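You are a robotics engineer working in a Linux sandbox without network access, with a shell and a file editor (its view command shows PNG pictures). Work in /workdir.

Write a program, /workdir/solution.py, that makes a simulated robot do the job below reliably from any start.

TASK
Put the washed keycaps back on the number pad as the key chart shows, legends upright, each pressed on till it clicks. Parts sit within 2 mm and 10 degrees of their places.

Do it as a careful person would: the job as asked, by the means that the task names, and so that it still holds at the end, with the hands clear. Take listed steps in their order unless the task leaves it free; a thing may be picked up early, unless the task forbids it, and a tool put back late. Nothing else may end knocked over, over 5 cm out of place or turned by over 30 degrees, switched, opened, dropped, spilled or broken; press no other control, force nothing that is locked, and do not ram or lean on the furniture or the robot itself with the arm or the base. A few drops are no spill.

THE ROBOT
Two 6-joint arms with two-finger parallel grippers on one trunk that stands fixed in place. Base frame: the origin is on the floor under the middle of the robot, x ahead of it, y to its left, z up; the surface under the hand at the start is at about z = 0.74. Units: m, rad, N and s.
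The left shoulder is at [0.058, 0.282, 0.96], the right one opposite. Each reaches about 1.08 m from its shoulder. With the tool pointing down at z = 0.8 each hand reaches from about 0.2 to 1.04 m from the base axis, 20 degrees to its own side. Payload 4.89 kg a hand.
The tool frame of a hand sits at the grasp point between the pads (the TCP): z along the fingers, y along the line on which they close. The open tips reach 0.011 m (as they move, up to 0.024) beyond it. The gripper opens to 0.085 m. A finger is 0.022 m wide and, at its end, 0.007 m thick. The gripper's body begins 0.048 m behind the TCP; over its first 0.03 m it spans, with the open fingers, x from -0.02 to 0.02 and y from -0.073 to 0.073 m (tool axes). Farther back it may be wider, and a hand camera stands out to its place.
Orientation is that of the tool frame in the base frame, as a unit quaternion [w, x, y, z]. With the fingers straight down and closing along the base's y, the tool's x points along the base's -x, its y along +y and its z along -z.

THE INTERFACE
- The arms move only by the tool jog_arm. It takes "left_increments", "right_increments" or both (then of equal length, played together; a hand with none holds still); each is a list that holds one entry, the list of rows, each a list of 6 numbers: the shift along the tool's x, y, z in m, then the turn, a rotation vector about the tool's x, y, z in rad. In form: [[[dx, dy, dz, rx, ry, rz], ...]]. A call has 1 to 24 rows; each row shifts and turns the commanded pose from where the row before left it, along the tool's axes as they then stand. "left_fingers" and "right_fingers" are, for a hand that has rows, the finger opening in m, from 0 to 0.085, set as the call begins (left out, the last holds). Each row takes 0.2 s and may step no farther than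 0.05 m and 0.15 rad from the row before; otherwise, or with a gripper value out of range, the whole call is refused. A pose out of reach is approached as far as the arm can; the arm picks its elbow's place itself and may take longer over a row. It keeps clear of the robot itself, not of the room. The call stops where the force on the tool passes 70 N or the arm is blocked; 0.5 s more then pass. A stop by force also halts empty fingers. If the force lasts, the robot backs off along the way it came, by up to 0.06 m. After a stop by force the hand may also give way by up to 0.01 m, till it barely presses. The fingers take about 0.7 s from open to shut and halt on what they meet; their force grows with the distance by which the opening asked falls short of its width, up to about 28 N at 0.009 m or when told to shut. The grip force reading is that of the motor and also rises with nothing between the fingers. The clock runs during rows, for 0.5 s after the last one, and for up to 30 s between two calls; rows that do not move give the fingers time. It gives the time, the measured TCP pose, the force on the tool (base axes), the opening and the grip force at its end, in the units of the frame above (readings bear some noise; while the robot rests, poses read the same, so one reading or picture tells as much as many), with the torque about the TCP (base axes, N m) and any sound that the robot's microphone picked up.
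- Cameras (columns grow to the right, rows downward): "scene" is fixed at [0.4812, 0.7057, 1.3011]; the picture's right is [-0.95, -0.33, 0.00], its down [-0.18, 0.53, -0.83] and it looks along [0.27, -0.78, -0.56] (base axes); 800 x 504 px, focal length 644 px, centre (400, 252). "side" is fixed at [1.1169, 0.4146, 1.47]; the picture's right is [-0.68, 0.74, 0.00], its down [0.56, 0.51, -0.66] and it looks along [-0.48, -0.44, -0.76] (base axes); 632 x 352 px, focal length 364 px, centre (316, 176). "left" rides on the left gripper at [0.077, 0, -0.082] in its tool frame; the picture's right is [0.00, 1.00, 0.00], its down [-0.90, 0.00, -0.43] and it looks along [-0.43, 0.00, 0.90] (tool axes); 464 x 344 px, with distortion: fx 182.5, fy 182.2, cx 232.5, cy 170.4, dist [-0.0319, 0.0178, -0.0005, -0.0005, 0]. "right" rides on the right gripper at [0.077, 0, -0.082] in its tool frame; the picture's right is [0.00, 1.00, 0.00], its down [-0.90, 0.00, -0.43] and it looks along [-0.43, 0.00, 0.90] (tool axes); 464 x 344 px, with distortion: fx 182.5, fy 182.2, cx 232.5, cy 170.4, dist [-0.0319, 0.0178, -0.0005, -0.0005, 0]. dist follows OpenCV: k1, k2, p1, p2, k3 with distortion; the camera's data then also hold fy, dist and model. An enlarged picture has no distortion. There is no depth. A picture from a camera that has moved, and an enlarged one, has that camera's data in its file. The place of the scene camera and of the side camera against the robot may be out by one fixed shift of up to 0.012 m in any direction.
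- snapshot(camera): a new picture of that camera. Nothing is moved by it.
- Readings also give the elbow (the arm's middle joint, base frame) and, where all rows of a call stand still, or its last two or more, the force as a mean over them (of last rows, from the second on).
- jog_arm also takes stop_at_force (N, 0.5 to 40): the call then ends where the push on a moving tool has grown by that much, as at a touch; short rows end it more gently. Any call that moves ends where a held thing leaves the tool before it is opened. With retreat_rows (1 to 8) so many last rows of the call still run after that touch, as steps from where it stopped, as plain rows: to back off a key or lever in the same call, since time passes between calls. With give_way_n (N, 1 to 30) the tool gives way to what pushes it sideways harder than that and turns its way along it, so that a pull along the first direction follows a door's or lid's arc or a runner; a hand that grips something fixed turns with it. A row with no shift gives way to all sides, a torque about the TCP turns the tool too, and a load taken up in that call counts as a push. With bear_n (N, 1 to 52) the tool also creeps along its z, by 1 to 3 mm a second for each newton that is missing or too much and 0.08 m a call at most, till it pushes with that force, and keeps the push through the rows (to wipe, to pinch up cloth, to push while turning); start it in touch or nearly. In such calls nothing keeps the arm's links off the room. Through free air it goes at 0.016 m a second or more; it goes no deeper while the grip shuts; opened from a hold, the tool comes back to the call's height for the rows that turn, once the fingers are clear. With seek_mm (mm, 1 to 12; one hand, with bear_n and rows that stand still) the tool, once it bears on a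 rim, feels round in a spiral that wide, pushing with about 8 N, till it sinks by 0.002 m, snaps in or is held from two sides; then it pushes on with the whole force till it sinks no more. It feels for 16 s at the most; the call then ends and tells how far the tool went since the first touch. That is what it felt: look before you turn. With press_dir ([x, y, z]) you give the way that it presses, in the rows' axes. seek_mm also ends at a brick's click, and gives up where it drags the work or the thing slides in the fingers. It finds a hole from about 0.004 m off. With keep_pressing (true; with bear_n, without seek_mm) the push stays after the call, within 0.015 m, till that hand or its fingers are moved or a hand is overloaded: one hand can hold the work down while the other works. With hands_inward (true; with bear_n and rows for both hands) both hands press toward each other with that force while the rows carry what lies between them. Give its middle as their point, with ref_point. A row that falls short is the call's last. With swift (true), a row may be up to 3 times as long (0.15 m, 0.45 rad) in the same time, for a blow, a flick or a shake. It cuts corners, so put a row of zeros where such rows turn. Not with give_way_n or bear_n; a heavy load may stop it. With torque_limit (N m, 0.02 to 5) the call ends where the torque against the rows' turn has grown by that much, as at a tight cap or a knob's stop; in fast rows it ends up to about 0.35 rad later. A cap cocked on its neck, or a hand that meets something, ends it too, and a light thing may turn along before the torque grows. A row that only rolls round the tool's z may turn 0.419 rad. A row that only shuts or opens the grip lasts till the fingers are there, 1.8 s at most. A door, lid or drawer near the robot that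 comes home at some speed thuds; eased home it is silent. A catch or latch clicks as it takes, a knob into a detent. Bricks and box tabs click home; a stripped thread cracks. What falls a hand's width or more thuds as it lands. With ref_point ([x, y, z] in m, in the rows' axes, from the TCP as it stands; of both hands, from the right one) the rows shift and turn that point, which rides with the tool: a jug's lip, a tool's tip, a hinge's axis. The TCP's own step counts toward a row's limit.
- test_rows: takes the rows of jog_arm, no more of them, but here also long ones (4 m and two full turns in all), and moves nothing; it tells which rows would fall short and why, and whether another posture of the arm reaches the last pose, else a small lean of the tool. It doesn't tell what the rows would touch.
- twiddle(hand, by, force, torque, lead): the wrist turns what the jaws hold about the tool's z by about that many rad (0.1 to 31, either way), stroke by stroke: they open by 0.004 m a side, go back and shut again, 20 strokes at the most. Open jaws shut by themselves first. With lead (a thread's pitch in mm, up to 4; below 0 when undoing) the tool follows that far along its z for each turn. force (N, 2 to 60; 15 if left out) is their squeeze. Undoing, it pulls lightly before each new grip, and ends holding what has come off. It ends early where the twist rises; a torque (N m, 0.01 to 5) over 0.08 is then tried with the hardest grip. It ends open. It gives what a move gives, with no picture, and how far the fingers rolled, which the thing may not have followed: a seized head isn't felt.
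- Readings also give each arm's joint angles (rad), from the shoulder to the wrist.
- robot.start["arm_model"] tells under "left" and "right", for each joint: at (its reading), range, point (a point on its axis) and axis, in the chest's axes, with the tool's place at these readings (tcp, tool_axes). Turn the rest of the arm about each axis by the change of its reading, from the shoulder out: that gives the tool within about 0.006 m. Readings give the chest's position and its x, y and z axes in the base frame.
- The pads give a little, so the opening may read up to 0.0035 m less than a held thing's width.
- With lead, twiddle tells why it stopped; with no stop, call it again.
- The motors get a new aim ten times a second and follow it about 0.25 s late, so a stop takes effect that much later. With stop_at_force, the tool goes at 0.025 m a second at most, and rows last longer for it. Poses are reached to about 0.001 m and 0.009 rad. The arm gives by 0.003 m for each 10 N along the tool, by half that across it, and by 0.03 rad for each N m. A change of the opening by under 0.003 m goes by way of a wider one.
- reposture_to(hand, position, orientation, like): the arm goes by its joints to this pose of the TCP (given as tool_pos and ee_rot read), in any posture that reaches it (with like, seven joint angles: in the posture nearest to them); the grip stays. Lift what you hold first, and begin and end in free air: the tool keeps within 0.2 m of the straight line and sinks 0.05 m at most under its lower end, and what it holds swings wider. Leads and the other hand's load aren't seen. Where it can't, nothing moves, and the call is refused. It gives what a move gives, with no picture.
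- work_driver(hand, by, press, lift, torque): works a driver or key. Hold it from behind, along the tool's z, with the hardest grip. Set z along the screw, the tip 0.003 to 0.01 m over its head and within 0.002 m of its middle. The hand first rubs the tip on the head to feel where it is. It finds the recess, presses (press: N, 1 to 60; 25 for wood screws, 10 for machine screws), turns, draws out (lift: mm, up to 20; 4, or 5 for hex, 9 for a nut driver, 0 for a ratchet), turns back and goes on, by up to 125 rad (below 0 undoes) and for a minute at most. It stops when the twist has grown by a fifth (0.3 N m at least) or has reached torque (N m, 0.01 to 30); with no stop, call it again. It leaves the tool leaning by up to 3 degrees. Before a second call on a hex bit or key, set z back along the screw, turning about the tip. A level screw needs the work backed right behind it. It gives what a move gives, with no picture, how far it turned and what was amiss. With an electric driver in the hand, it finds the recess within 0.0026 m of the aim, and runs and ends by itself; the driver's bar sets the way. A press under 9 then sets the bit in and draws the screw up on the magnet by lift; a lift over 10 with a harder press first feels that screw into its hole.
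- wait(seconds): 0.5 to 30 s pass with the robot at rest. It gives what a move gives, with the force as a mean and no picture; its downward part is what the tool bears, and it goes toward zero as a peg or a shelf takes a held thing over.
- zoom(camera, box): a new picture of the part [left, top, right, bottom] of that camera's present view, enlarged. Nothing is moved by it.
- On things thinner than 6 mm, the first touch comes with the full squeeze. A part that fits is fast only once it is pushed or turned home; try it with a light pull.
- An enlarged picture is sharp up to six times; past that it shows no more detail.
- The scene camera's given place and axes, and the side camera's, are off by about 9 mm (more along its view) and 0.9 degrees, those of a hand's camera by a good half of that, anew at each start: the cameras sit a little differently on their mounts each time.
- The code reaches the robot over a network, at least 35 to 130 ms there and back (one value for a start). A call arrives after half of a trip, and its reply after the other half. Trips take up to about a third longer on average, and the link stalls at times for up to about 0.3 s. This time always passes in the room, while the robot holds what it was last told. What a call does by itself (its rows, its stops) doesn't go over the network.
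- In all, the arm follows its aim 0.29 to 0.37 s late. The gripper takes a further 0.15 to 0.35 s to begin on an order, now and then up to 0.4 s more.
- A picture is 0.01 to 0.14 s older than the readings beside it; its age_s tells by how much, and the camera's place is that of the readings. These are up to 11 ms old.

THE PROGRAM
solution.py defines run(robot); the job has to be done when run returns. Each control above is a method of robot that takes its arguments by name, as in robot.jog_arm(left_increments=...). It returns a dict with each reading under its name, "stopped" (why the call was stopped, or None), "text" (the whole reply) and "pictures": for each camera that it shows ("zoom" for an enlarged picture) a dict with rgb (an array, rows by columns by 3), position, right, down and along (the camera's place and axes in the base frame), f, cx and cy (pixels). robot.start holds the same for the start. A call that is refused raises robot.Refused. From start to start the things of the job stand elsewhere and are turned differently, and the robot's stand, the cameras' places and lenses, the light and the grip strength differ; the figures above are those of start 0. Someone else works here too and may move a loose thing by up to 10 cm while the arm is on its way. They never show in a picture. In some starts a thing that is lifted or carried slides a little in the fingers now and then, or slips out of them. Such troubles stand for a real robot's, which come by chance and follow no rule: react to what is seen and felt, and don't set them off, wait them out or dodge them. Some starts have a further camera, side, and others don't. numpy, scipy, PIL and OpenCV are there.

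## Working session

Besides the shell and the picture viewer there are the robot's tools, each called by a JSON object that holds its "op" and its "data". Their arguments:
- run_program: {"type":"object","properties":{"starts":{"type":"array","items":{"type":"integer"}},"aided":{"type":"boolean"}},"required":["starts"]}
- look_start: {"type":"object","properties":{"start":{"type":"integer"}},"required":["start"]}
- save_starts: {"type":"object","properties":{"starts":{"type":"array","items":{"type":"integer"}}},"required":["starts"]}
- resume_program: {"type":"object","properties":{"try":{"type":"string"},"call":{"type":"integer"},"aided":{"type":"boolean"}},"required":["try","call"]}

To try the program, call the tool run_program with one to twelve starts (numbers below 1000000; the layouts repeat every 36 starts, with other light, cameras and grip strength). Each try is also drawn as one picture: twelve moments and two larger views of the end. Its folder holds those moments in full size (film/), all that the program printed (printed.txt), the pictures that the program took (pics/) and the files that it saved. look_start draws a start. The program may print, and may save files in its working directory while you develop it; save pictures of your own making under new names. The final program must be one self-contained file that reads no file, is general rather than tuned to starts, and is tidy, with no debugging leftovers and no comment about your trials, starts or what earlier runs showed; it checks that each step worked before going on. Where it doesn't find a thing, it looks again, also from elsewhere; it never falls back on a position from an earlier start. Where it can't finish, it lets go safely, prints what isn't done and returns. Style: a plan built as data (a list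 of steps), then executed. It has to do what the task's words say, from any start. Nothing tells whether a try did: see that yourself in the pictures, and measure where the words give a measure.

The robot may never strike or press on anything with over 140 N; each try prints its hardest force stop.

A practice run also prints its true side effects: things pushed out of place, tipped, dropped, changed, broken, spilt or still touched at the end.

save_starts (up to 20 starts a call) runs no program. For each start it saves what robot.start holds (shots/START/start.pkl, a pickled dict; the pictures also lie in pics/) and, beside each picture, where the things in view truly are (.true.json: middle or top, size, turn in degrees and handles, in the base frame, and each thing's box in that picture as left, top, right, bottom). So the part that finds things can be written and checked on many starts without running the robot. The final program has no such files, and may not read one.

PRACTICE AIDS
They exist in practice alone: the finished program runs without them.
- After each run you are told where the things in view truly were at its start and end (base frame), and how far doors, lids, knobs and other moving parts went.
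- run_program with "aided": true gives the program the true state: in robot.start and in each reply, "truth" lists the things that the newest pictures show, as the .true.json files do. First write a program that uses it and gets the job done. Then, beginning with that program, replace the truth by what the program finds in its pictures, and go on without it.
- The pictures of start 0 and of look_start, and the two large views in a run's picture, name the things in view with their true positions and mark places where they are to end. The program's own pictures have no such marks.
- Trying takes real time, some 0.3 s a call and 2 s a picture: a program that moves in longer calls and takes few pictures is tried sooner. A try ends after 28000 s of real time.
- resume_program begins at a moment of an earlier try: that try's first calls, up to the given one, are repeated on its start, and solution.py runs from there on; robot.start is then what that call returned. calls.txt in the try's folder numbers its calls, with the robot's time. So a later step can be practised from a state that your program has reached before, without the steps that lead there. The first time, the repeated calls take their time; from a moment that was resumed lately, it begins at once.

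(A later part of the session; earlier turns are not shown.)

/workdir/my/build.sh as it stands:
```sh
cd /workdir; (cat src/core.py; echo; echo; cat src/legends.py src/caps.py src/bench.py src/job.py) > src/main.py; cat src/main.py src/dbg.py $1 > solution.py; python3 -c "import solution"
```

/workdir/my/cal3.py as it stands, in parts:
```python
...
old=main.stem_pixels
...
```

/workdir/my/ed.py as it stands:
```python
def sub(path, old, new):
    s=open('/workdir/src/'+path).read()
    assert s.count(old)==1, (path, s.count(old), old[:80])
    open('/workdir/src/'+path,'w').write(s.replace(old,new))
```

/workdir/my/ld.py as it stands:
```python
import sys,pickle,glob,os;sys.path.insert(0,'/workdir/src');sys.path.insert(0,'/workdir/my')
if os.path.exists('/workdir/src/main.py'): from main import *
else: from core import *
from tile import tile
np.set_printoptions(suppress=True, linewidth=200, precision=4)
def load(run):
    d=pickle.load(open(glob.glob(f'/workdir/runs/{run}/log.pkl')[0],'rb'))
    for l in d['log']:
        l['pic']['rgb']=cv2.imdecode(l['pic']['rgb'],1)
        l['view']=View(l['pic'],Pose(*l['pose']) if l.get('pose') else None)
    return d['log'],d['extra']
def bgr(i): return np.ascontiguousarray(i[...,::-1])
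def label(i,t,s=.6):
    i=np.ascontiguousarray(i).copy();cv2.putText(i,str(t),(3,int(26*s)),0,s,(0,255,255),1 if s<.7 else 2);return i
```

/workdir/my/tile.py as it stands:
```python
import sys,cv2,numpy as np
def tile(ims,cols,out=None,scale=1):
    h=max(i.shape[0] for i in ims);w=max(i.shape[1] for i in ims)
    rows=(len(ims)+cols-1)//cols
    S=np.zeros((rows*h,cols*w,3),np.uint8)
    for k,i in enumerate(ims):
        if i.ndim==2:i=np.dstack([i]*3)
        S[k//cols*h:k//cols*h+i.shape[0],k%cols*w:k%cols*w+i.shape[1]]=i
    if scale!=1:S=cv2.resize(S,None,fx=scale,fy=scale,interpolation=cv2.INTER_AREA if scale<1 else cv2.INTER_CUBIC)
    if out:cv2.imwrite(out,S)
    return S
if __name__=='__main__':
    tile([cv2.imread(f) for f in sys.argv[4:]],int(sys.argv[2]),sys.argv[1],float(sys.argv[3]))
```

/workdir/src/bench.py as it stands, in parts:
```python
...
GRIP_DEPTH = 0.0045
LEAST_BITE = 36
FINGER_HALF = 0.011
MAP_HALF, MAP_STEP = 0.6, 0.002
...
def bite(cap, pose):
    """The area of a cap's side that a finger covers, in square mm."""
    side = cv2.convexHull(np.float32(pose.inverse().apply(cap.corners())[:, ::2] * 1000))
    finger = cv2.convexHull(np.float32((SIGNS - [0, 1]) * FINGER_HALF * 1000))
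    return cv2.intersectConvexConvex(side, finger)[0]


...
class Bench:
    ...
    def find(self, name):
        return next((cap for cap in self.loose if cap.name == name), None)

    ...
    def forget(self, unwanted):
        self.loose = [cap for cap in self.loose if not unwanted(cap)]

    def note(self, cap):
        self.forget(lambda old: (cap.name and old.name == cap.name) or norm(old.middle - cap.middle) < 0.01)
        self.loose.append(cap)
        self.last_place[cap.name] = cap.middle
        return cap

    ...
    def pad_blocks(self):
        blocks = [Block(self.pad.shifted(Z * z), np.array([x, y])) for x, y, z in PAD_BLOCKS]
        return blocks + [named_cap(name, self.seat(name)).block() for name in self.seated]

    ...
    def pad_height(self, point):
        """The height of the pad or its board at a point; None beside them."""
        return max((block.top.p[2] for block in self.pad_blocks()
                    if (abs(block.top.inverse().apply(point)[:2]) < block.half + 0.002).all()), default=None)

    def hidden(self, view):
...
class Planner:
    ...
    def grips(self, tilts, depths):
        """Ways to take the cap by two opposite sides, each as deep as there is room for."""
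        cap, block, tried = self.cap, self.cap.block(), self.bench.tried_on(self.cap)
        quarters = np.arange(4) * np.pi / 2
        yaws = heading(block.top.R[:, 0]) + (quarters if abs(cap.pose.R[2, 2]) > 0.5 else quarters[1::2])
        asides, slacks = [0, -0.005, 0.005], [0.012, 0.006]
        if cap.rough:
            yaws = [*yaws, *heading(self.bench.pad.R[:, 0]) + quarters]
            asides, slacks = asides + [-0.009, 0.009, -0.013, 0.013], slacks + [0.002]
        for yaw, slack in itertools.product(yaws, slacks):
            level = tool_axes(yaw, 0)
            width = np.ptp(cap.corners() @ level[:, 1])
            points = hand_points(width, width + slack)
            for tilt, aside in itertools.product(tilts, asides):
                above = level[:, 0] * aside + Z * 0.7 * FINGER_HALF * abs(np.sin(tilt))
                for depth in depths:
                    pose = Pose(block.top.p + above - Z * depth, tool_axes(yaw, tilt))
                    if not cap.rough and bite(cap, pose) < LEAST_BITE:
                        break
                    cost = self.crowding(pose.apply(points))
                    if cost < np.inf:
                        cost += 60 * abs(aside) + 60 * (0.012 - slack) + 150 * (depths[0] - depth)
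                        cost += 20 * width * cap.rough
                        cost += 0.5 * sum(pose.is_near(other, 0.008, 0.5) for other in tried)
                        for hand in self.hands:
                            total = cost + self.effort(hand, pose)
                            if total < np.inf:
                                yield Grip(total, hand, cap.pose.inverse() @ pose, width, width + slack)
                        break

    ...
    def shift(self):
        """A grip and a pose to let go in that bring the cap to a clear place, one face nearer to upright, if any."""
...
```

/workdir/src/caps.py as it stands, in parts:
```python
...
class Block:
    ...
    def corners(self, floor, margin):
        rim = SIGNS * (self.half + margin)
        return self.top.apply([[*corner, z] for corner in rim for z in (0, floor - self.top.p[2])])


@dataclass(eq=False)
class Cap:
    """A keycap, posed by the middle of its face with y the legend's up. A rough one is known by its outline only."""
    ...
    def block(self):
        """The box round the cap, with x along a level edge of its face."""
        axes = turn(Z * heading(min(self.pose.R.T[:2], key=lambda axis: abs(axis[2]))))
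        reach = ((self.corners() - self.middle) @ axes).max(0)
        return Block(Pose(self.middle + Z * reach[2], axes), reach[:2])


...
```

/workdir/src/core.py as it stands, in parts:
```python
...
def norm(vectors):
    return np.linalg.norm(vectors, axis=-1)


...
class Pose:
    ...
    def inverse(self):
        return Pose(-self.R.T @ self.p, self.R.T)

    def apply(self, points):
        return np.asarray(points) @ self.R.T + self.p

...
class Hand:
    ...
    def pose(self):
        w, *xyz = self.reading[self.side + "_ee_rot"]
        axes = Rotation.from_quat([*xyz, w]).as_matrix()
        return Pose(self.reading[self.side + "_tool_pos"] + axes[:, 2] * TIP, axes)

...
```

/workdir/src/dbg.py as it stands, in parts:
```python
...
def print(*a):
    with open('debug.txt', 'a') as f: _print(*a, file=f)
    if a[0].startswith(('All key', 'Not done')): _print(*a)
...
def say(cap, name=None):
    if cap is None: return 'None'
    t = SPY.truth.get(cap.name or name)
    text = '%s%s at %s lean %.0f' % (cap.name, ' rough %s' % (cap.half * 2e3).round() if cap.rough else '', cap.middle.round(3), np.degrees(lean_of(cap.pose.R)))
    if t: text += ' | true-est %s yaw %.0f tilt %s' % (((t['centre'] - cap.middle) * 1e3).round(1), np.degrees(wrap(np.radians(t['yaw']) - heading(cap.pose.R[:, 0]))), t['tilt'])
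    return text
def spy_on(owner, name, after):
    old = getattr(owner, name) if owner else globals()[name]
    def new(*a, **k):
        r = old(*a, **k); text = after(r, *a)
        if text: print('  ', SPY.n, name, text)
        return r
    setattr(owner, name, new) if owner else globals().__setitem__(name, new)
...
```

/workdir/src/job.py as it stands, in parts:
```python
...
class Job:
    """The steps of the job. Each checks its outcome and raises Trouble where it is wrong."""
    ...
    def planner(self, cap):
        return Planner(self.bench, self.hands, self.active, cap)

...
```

View /workdir/runs/031_start65/film.png

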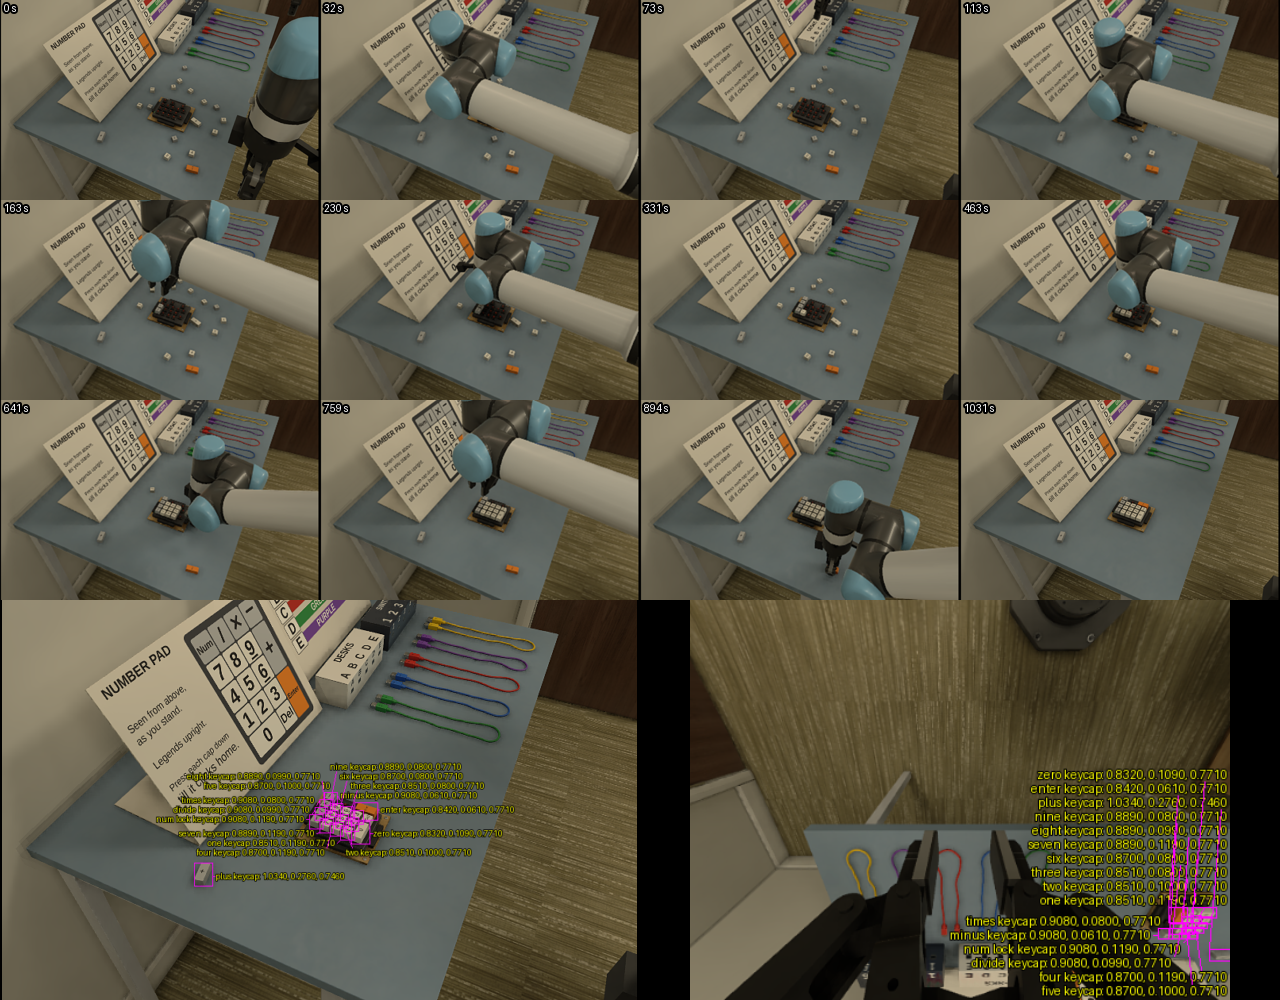

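```bash
cd /workdir; wc -l runs/031_start65/calls.txt; awk '{print}' runs/031_start65/calls.txt | sed -n '400,520p' | cut -c1-170
```

```text
525 runs/031_start65/calls.txt
400 776.1 s jog_arm
401 777.7 s jog_arm
402 778.6 s jog_arm
403 780.1 s jog_arm
404 781.7 s jog_arm
405 785.6 s jog_arm
406 785.6 s zoom
407 785.8 s zoom
408 789.4 s jog_arm
409 789.4 s zoom
410 789.7 s zoom
411 797.7 s jog_arm
412 801.6 s jog_arm
413 803.5 s jog_arm
414 804.4 s jog_arm
415 806.1 s jog_arm
416 807.6 s jog_arm
417 811.6 s jog_arm
418 811.6 s zoom
419 811.8 s zoom
420 815.4 s jog_arm
421 815.4 s zoom
422 815.6 s zoom
423 822.9 s jog_arm
424 826.8 s jog_arm
425 828.6 s jog_arm
426 829.5 s jog_arm
427 831.0 s jog_arm
428 832.5 s jog_arm
429 836.5 s jog_arm
430 836.5 s zoom
431 836.6 s zoom
432 840.3 s jog_arm
433 840.3 s zoom
434 840.5 s zoom
435 847.5 s jog_arm
436 851.5 s jog_arm
437 853.4 s jog_arm
438 854.3 s jog_arm
439 856.1 s jog_arm
440 857.6 s jog_arm
441 861.5 s jog_arm
442 861.6 s zoom
443 861.7 s zoom
444 865.3 s jog_arm
445 865.3 s zoom
446 865.5 s zoom
447 872.7 s jog_arm
448 876.7 s jog_arm
449 878.4 s jog_arm
450 879.3 s jog_arm
451 880.9 s jog_arm
452 882.4 s jog_arm
453 886.3 s jog_arm
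454 886.4 s zoom
455 886.5 s zoom
456 889.9 s jog_arm
457 889.9 s zoom
458 894.1 s jog_arm
459 895.6 s jog_arm
460 897.3 s jog_arm
461 902.8 s jog_arm
462 904.3 s jog_arm
463 904.4 s zoom
464 907.2 s jog_arm
465 908.5 s jog_arm
466 909.8 s jog_arm
467 911.1 s jog_arm
468 911.2 s zoom
469 912.6 s jog_arm
470 914.4 s jog_arm
471 919.9 s jog_arm
472 922.8 s jog_arm
473 922.9 s zoom
474 926.5 s jog_arm
475 926.5 s zoom
476 926.8 s zoom
477 935.2 s jog_arm
478 939.1 s jog_arm
479 940.8 s jog_arm
480 941.8 s jog_arm
481 943.3 s jog_arm
482 944.8 s jog_arm
483 948.7 s jog_arm
484 948.8 s zoom
485 948.9 s zoom
486 952.5 s jog_arm
487 952.6 s zoom
488 952.8 s zoom
489 961.2 s jog_arm
490 965.1 s jog_arm
491 966.6 s jog_arm
492 967.6 s jog_arm
493 969.1 s jog_arm
494 970.6 s jog_arm
495 974.6 s jog_arm
496 974.6 s zoom
497 974.8 s zoom
498 978.4 s jog_arm
499 978.4 s zoom
500 978.6 s zoom
501 985.5 s jog_arm
502 989.4 s jog_arm
503 991.0 s jog_arm
504 991.9 s jog_arm
505 993.4 s jog_arm
506 994.9 s jog_arm
507 998.9 s jog_arm
508 999.0 s zoom
509 999.1 s zoom
510 1002.7 s jog_arm
511 1002.7 s zoom
512 1002.9 s zoom
513 1009.9 s jog_arm
514 1013.8 s jog_arm
515 1015.3 s jog_arm
516 1016.2 s jog_arm
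517 1017.8 s jog_arm
518 1019.3 s jog_arm
519 1023.2 s jog_arm
520 1023.3 s zoom
```

```bash
cd /workdir; cat my/t12.py; cat my/off.py; ls runs/031_start65/pics | tail -100 | grep png | tr '\n' ' '
```

```text
from off import *
import json
NAMES = dict(zip("num lock,divide,times,minus,one,two,three,four,five,six,seven,eight,nine,plus,enter,zero".split(","), "Num / x - 1 2 3 4 5 6 7 8 9 + Enter 0".split()))
def bench_of(s):
    runs=sorted(glob.glob(f'/workdir/runs/*_start{s}/log.pkl'))
    for r in runs[::-1]:
        log,extra=load(r.split('/')[-2])
        L=[l for l in log if 'survey' in l.get('stack',[]) and 'look_down' in l['stack'] and 'state' in l]
        if len(L)>=6: break
    else: return None
    after=[l for l in log if l['n']>L[-1]['n'] and 'scan' not in l['stack']][0]
    j=J(after); b=j.bench
    T={}
    for f in glob.glob(f'../shots/{s}/pics/*.true.json'):
        for t in json.load(open(f))['things']: T[NAMES[t['name'][:-7]]]=t
    for n,t in T.items(): b.note(named_cap(n,pose_of([*t['centre'][:2],b.table+HEIGHT,0,0,np.radians(t['yaw'])])))
    for l in L:
        v=l['view']; m=np.uint8(abs(hues_against_table(v,l['state']['hue'])).max(-1)<.08)
        b.note_bare(v,m|cover(v,[cap.block().corners(b.table, 0.005) for cap in b.loose if cap.name]))
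    st=pickle.load(open(f'/workdir/shots/{s}/start.pkl','rb')); R=type('R',(),dict(start=st))
    j.arms=[Hand(R,x) for x in ('left','right')]; j.hands=[h for h in j.arms if norm((h.shoulder-b.pad.p)[:2])<1]; j.active=j.hands[0]
    return j
if __name__=='__main__':
  ims=[]
  for s in range(36):
    j=bench_of(s)
    if not j: print(s,'none'); continue
    b=j.bench
    im=np.zeros(b.bare.shape+(3,),'u1'); im[b.bare]=120; im[b.surroundings>0]+=np.uint8([90,0,0]); im[b.head_room<-.015]+=np.uint8([0,0,130])
    out=[]
    for cap in b.loose:
        if not cap.name: continue
        g=j.planner(cap).grip_for_stem(); col=(0,255,0)
        if not g:
            w=j.planner(cap).shift(); col=(0,255,255) if w else (0,0,255)
            out.append((cap.name,(b.pad.inverse().apply(cap.middle)[:2]*1e3).round().tolist(),w and round(w[0].cost,1),w and round(b.room((cap.pose@w[0].on_cap).apply(hand_points(w[0].width,w[0].opening))).min()*1e3)))
        r,c=b.cells(cap.middle); cv2.circle(im,(int(c),int(r)),4,col,-1)
    print(s,out,flush=True)
    ims.append(label(im[110:440,90:540],s))
  tile(ims,6,'o.png',.55)
from ld import *
class J(Job):
    def __init__(s,l,extra=None):
        s.bench=Bench(); st=l['state']; s.bench.pad=Pose(*st['pad']); s.bench.seated=st['seated']
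        s.bench.loose=[Cap(a,Pose(p,R),n,r) for a,p,R,n,r in st['loose']]
        s.active=type('H',(),dict(table_hue=st['hue']))
        if extra: s.bench.bare=extra['bare'].copy(); s.bench.note_bare(l['view'],np.zeros(l['view'].rgb.shape[:2],np.uint8))
405_zoom.png 417_zoom.png 418_zoom.png 420_zoom.png 426_zoom.png 431_zoom.png 435_zoom.png 444_zoom.png 445_zoom.png 447_zoom.png 448_zoom.png 456_zoom.png 457_zoom.png 459_zoom.png 460_zoom.png 469_zoom.png 470_zoom.png 472_zoom.png 473_zoom.png 481_zoom.png 482_zoom.png 484_zoom.png 485_zoom.png 494_zoom.png 495_zoom.png 497_zoom.png 498_zoom.png 506_zoom.png 507_zoom.png 509_zoom.png 516_zoom.png 521_zoom.png 526_zoom.png 528_zoom.png 529_zoom.png 538_zoom.png 539_zoom.png 541_zoom.png 542_zoom.png 550_zoom.png 551_zoom.png 553_zoom.png 554_zoom.png 563_zoom.png 564_zoom.png 566_zoom.png 567_zoom.png 575_zoom.png 576_zoom.png 578_zoom.png 
```

```bash
cd /workdir; cat > src/exp10.py <<'EOF'

ATTEMPTS = 2
_plan = make_plan
def make_plan(job, done, failures): return [s for s in _plan(job, done, failures) if s[1] in ((), ('+',))]
def dump(job, file):
    b = job.bench
    pickle.dump(dict(pad=(b.pad.p, b.pad.R), loose=[(c.size, c.pose.p, c.pose.R, c.name, c.rough) for c in b.loose], bare=b.bare, foot=b.foot_room, head=b.head_room, sur=b.surroundings,
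                     hands=[(h.side, h.mount.p, h.mount.R) for h in job.hands], start={k: v for k, v in job.robot.start.items()}), open(file, 'wb'))
_survey = Job.survey
def survey(job):
    _survey(job); dump(job, 'bench.pkl')
    for c in job.bench.loose:
        if not c.name: print('unnamed', say(c))
Job.survey = survey
EOF
sh my/build.sh src/exp10.py
```

```text
(no output)
```

{"op": "run_program", "data": {"starts": [65,29], "aided": true}}

```text
start 65: the program ran to its end; ended at 169 s after 109 calls; force stops 0; side effects: none; picture: runs/032_start65/film.png
truly, at the start (base frame, m): num lock keycap middle [0.95, 0.096, 0.746], turned -1.0 degrees; divide keycap middle [0.82, 0.184, 0.746], turned -136.0 degrees; times keycap middle [0.917, -0.15, 0.746], turned 40.0 degrees; minus keycap middle [0.739, -0.001, 0.746], turned 133.0 degrees; one keycap middle [0.712, 0.106, 0.746], turned -178.0 degrees; two keycap middle [0.814, 0.252, 0.746], turned 170.0 degrees; three keycap middle [0.786, -0.006, 0.746], turned 50.0 degrees; four keycap middle [0.751, 0.211, 0.746], turned -175.0 degrees; five keycap middle [0.907, -0.071, 0.746], turned -126.0 degrees; six keycap middle [0.85, -0.038, 0.746], turned -110.0 degrees; seven keycap middle [0.7, 0.046, 0.746], turned 23.0 degrees; eight keycap middle [0.915, -0.03, 0.746], turned -151.0 degrees; nine keycap middle [0.986, 0.106, 0.746], turned -90.0 degrees; plus keycap middle [1.034, 0.276, 0.746], turned -167.0 degrees; enter keycap middle [0.731, 0.26, 0.746], turned 98.0 degrees; zero keycap middle [0.782, 0.092, 0.746], turned -21.0 degrees
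truly, at the end (base frame, m): num lock keycap middle [0.95, 0.096, 0.746], turned -1.0 degrees; divide keycap middle [0.82, 0.184, 0.746], turned -136.0 degrees; times keycap middle [0.917, -0.15, 0.746], turned 40.0 degrees; minus keycap middle [0.739, -0.001, 0.746], turned 133.0 degrees; one keycap middle [0.712, 0.106, 0.746], turned -178.0 degrees; two keycap middle [0.814, 0.252, 0.746], turned 170.0 degrees; three keycap middle [0.786, -0.006, 0.746], turned 50.0 degrees; four keycap middle [0.751, 0.211, 0.746], turned -175.0 degrees; five keycap middle [0.907, -0.071, 0.746], turned -126.0 degrees; six keycap middle [0.85, -0.038, 0.746], turned -110.0 degrees; seven keycap middle [0.7, 0.046, 0.746], turned 23.0 degrees; eight keycap middle [0.915, -0.03, 0.746], turned -151.0 degrees; nine keycap middle [0.986, 0.106, 0.746], turned -90.0 degrees; plus keycap middle [0.88, 0.061, 0.771], turned -91.0 degrees; enter keycap middle [0.731, 0.26, 0.746], turned 98.0 degrees; zero keycap middle [0.782, 0.092, 0.746], turned -21.0 degrees
Not done, these caps are not clicked on: Num, /, x, -, 7, 8, 9, 4, 5, 6, 1, 2, 3, Enter, 0, Del

start 29: the program ran to its end; ended at 198 s after 126 calls; force stops 0; side effects: none; picture: runs/032_start29/film.png
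truly, at the start (base frame, m): num lock keycap middle [0.95, 0.096, 0.746], turned -1.0 degrees; divide keycap middle [0.82, 0.184, 0.746], turned -136.0 degrees; times keycap middle [0.917, -0.15, 0.746], turned 40.0 degrees; minus keycap middle [0.739, -0.001, 0.746], turned 133.0 degrees; one keycap middle [0.712, 0.106, 0.746], turned -178.0 degrees; two keycap middle [0.814, 0.252, 0.746], turned 170.0 degrees; three keycap middle [0.786, -0.006, 0.746], turned 50.0 degrees; four keycap middle [0.751, 0.211, 0.746], turned -175.0 degrees; five keycap middle [0.907, -0.071, 0.746], turned -126.0 degrees; six keycap middle [0.85, -0.038, 0.746], turned -110.0 degrees; seven keycap middle [0.7, 0.046, 0.746], turned 23.0 degrees; eight keycap middle [0.915, -0.03, 0.746], turned -151.0 degrees; nine keycap middle [0.986, 0.106, 0.746], turned -90.0 degrees; plus keycap middle [1.034, 0.276, 0.746], turned -167.0 degrees; enter keycap middle [0.731, 0.26, 0.746], turned 98.0 degrees; zero keycap middle [0.782, 0.092, 0.746], turned -21.0 degrees
truly, at the end (base frame, m): num lock keycap middle [0.95, 0.096, 0.746], turned -1.0 degrees; divide keycap middle [0.82, 0.184, 0.746], turned -136.0 degrees; times keycap middle [0.917, -0.15, 0.746], turned 40.0 degrees; minus keycap middle [0.739, -0.001, 0.746], turned 133.0 degrees; one keycap middle [0.712, 0.106, 0.746], turned -178.0 degrees; two keycap middle [0.814, 0.252, 0.746], turned 170.0 degrees; three keycap middle [0.786, -0.006, 0.746], turned 50.0 degrees; four keycap middle [0.751, 0.211, 0.746], turned -175.0 degrees; five keycap middle [0.907, -0.071, 0.746], turned -126.0 degrees; six keycap middle [0.85, -0.038, 0.746], turned -110.0 degrees; seven keycap middle [0.7, 0.046, 0.746], turned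 23.0 degrees; eight keycap middle [0.915, -0.03, 0.746], turned -151.0 degrees; nine keycap middle [0.986, 0.106, 0.746], turned -90.0 degrees; plus keycap middle [0.88, 0.061, 0.771], turned -90.0 degrees; enter keycap middle [0.731, 0.26, 0.746], turned 98.0 degrees; zero keycap middle [0.782, 0.092, 0.746], turned -21.0 degrees
Not done, these caps are not clicked on: Num, /, x, -, 7, 8, 9, 4, 5, 6, 1, 2, 3, Enter, 0, Del
```

```bash
cd /workdir; cat runs/032_start65/debug.txt | cut -c1-200; echo; cat runs/032_start29/debug.txt | cut -c1-200; sed -n '375,402p' runs/031_start65/calls.txt | tr '\n' ';'; cat runs/031_start65/pics/444_zoom.json; cat my/ld.py
```

```text
   21 fit_mount 9 views pad [0.8699 0.09   0.7404] miss 0.21
   40 fit_mount 9 views pad [0.8699 0.09   0.7404] miss 0.28
   65 scan unread [[1.036, 0.266, 0.746]]
   73 survey missing []
   78 grasp left cost 1.9 tilt -0.39 w 0.0352 F 4.0 held [-2.  -0.  -5.6] + at [1.034 0.276 0.746] lean 0 | true-est [ 0.4  0.2 -0.4] yaw -0 tilt 0
   82 release at [0.88  0.29  0.748] tilt -0.38
   90 right_way_up + 4 edges, turned 0, seen (-0.034+0.576j)
   95 grasp left cost 0.0 tilt -0.00 w 0.0344 F 4.4 held [-0.   0.  -4.2] + at [0.88  0.29  0.746] lean 0 | true-est [-0.1  0.4 -0.4] yaw 0 tilt 0
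Not done, these caps are not clicked on: Num, /, x, -, 7, 8, 9, 4, 5, 6, 1, 2, 3, Enter, 0, Del
real 244 cpu 10

   21 fit_mount 9 views pad [0.8699 0.09   0.74  ] miss 0.30
   40 fit_mount 9 views pad [0.8699 0.09   0.74  ] miss 0.36
   65 scan unread [[1.036, 0.265, 0.746]]
   73 survey missing []
unnamed None rough [24. 20.] at [1.036 0.265 0.746] lean 0
make_ready + did not work: the fingers did not get the cap
   81 find_legend recover/sits_on_stem + 0.24 shift [ 1.  -5.7  0. ] yaw 8 w 0.0404 true-est [156.5 206.6 -25. ] yaw -76 tilt 0
   82 recover LIES + 8 mm from last place, pad-local [-178.  166.    6.] tilt 0
   91 grasp left cost 1.9 tilt -0.39 w 0.0355 F 3.5 held [-2.3 -0.  -6.1] + at [1.036 0.268 0.746] lean 0 | true-est [ 0.4 -0.1  0. ] yaw -0 tilt 0
   95 release at [0.88  0.29  0.747] tilt -0.38
   103 right_way_up + 4 edges, turned 0, seen (-0.036+0.558j)
   108 grasp left cost 0.0 tilt -0.00 w 0.0344 F 3.9 held [ 0.2 -0.  -4.5] + at [0.878 0.289 0.746] lean 0 | true-est [-0.3 -0.4  0. ] yaw -0 tilt 0
Not done, these caps are not clicked on: Num, /, x, -, 7, 8, 9, 4, 5, 6, 1, 2, 3, Enter, 0, Del
real 296 cpu 15
375 713.2 s jog_arm;376 718.4 s jog_arm;377 718.4 s zoom;378 721.2 s jog_arm;379 722.5 s jog_arm;380 724.3 s jog_arm;381 725.7 s jog_arm;382 725.7 s zoom;383 727.1 s jog_arm;384 728.9 s jog_arm;385 734.4 s jog_arm;386 734.5 s zoom;387 745.0 s jog_arm;388 748.9 s jog_arm;389 750.7 s jog_arm;390 751.6 s jog_arm;391 753.1 s jog_arm;392 754.6 s jog_arm;393 758.6 s jog_arm;394 758.6 s zoom;395 758.8 s zoom;396 762.4 s jog_arm;397 762.4 s zoom;398 762.6 s zoom;399 772.2 s jog_arm;400 776.1 s jog_arm;401 777.7 s jog_arm;402 778.6 s jog_arm;{"position": [0.8629, 0.0857, 1.0149], "right": [-0.9535, 0.3016, -0.0044], "down": [0.2699, 0.8597, 0.4338], "along":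 [0.1346, 0.4124, -0.901], "f": 405.8, "cx": 232.7, "cy": 349.6, "age_s": 0.038}import sys,pickle,glob,os;sys.path.insert(0,'/workdir/src');sys.path.insert(0,'/workdir/my')
if os.path.exists('/workdir/src/main.py'): from main import *
else: from core import *
from tile import tile
np.set_printoptions(suppress=True, linewidth=200, precision=4)
def load(run):
    d=pickle.load(open(glob.glob(f'/workdir/runs/{run}/log.pkl')[0],'rb'))
    for l in d['log']:
        l['pic']['rgb']=cv2.imdecode(l['pic']['rgb'],1)
        l['view']=View(l['pic'],Pose(*l['pose']) if l.get('pose') else None)
    return d['log'],d['extra']
def bgr(i): return np.ascontiguousarray(i[...,::-1])
def label(i,t,s=.6):
    i=np.ascontiguousarray(i).copy();cv2.putText(i,str(t),(3,int(26*s)),0,s,(0,255,255),1 if s<.7 else 2);return i
```

```bash
cd /workdir/my; python3 - <<'EOF'
from ld import *
fs=sorted(glob.glob('../runs/031_start65/pics/*_zoom.png'))
sel=[f for f in fs if 400<int(f.split('/')[-1][:3])<475]
ims=[label(cv2.imread(f),f.split('/')[-1][:3]) for f in sel]
print(len(ims))
tile(ims,5,'o.png',.6)
EOF
```

```text
20
```

View /workdir/my/o.png

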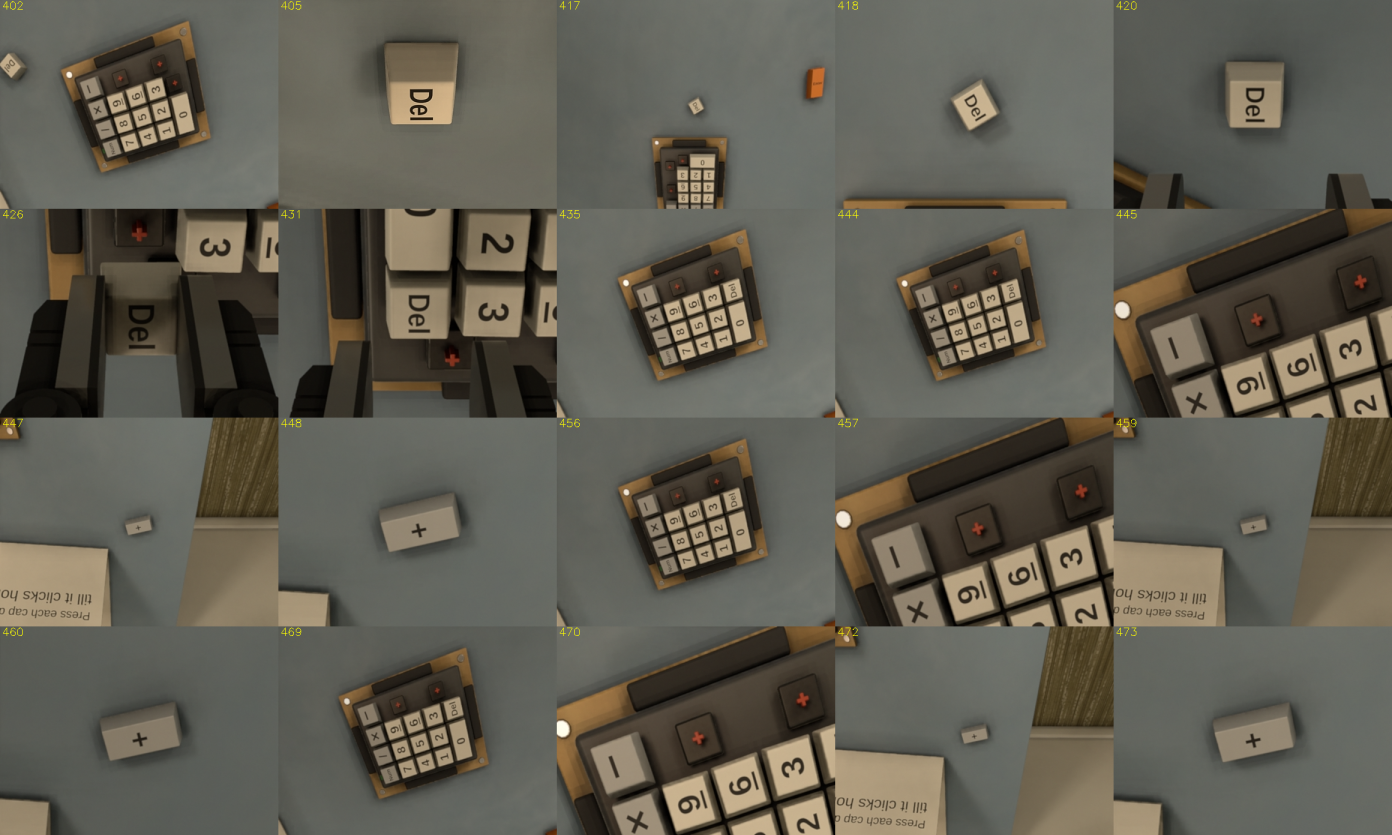

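```bash
cd /workdir/my; python3 - <<'EOF'
from ed import sub
sub('bench.py','''    def note(self, cap):
        self.forget(lambda old: (cap.name and old.name == cap.name) or norm(old.middle - cap.middle) < 0.01)
''','''    def note(self, cap):
        """Puts a cap on the map, in place of earlier sightings of it or of a part of it."""
        self.forget(lambda old: (cap.name and old.name == cap.name) or norm(old.middle - cap.middle) < 0.01
                    or (not cap.rough and cap.block().spans(old.middle, 0.003)))
''')
sub('bench.py','''        return max((block.top.p[2] for block in self.pad_blocks()
                    if (abs(block.top.inverse().apply(point)[:2]) < block.half + 0.002).all()), default=None)
''','''        return max((block.top.p[2] for block in self.pad_blocks() if block.spans(point, 0.002)), default=None)
''')
sub('caps.py','''        return self.top.apply([[*corner, z] for corner in rim for z in (0, floor - self.top.p[2])])
''','''        return self.top.apply([[*corner, z] for corner in rim for z in (0, floor - self.top.p[2])])

    def spans(self, point, margin):
        return (abs(self.top.inverse().apply(point)[:2]) < self.half + margin).all()
''')
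sub('bench.py','''if not cap.rough and bite(cap, pose) < LEAST_BITE:''','''if bite(cap, pose) < (LEAST_ROUGH_BITE if cap.rough else LEAST_BITE):''')
sub('bench.py','''LEAST_BITE = 36
''','''LEAST_BITE, LEAST_ROUGH_BITE = 36, 10
''')
EOF
cd ..; sh my/build.sh; cd my; cat > t20.py <<'EOF'
from ld import *
def job_of(f):
    d=pickle.load(open(f,'rb')); R=type('R',(),dict(start=d['start'])); j=Job(R); b=j.bench
    b.pad=Pose(*d['pad']); b.bare,b.foot_room,b.head_room,b.surroundings=d['bare'],d['foot'],d['head'],d['sur']
    b.loose=[Cap(a,Pose(p,R),n,r) for a,p,R,n,r in d['loose']]
    j.hands=[h for s,_,_ in d['hands'] for h in j.arms if h.side==s]; j.active=j.hands[0]
    return j
if __name__=='__main__':
    j=job_of('../runs/032_start29/bench.pkl'); b=j.bench; cap=b.find('+')
    def show(c):
        w=j.planner(c).shift(); print(w and (round(w[0].cost,2), round(bite(c,c.pose@w[0].on_cap),1), w[0].width))
    show(cap); r=b.note(replace(cap,name=None,rough=True)); show(r)
    b.note(cap); print([c.name for c in b.loose]); show(cap); r=b.note(replace(cap,name=None,rough=True)); show(r)
EOF
python3 t20.py
```

```text
None
None
['Del', 'x', '8', '5', '6', '3', '-', '7', '/', '2', '0', '4', '1', '9', 'Num', 'Enter', '+']
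(np.float64(1.89), 97.8, np.float64(0.03705000000000008))
(np.float64(2.85), 78.2, np.float64(0.040160781575543536))
```

```bash
cd /workdir/my; python3 - <<'EOF'
from ed import sub
sub('bench.py','cap.block().spans(old.middle, 0.003)','cap.block().spans(old.middle, 0.005)')
EOF
cd ..; cat >> src/dbg.py <<'EOF'
def dump(job, file):
    b = job.bench
    pickle.dump(dict(pad=(b.pad.p, b.pad.R), loose=[(c.size, c.pose.p, c.pose.R, c.name, c.rough) for c in b.loose], bare=b.bare, foot=b.foot_room, head=b.head_room, sur=b.surroundings,
                     hands=[(h.side, h.mount.p, h.mount.R) for h in job.hands], start={k: v for k, v in job.robot.start.items()}), open(file, 'wb'))
def _surveyed(r, job):
    dump(job, 'bench.pkl')
    return '; '.join('unnamed ' + say(c) for c in job.bench.loose if not c.name and min(norm(c.middle - o.middle) for o in job.bench.loose if o.name) < 0.06)
spy_on(Job, 'survey', _surveyed)
EOF
sh my/build.sh
```

```text
(no output)
```

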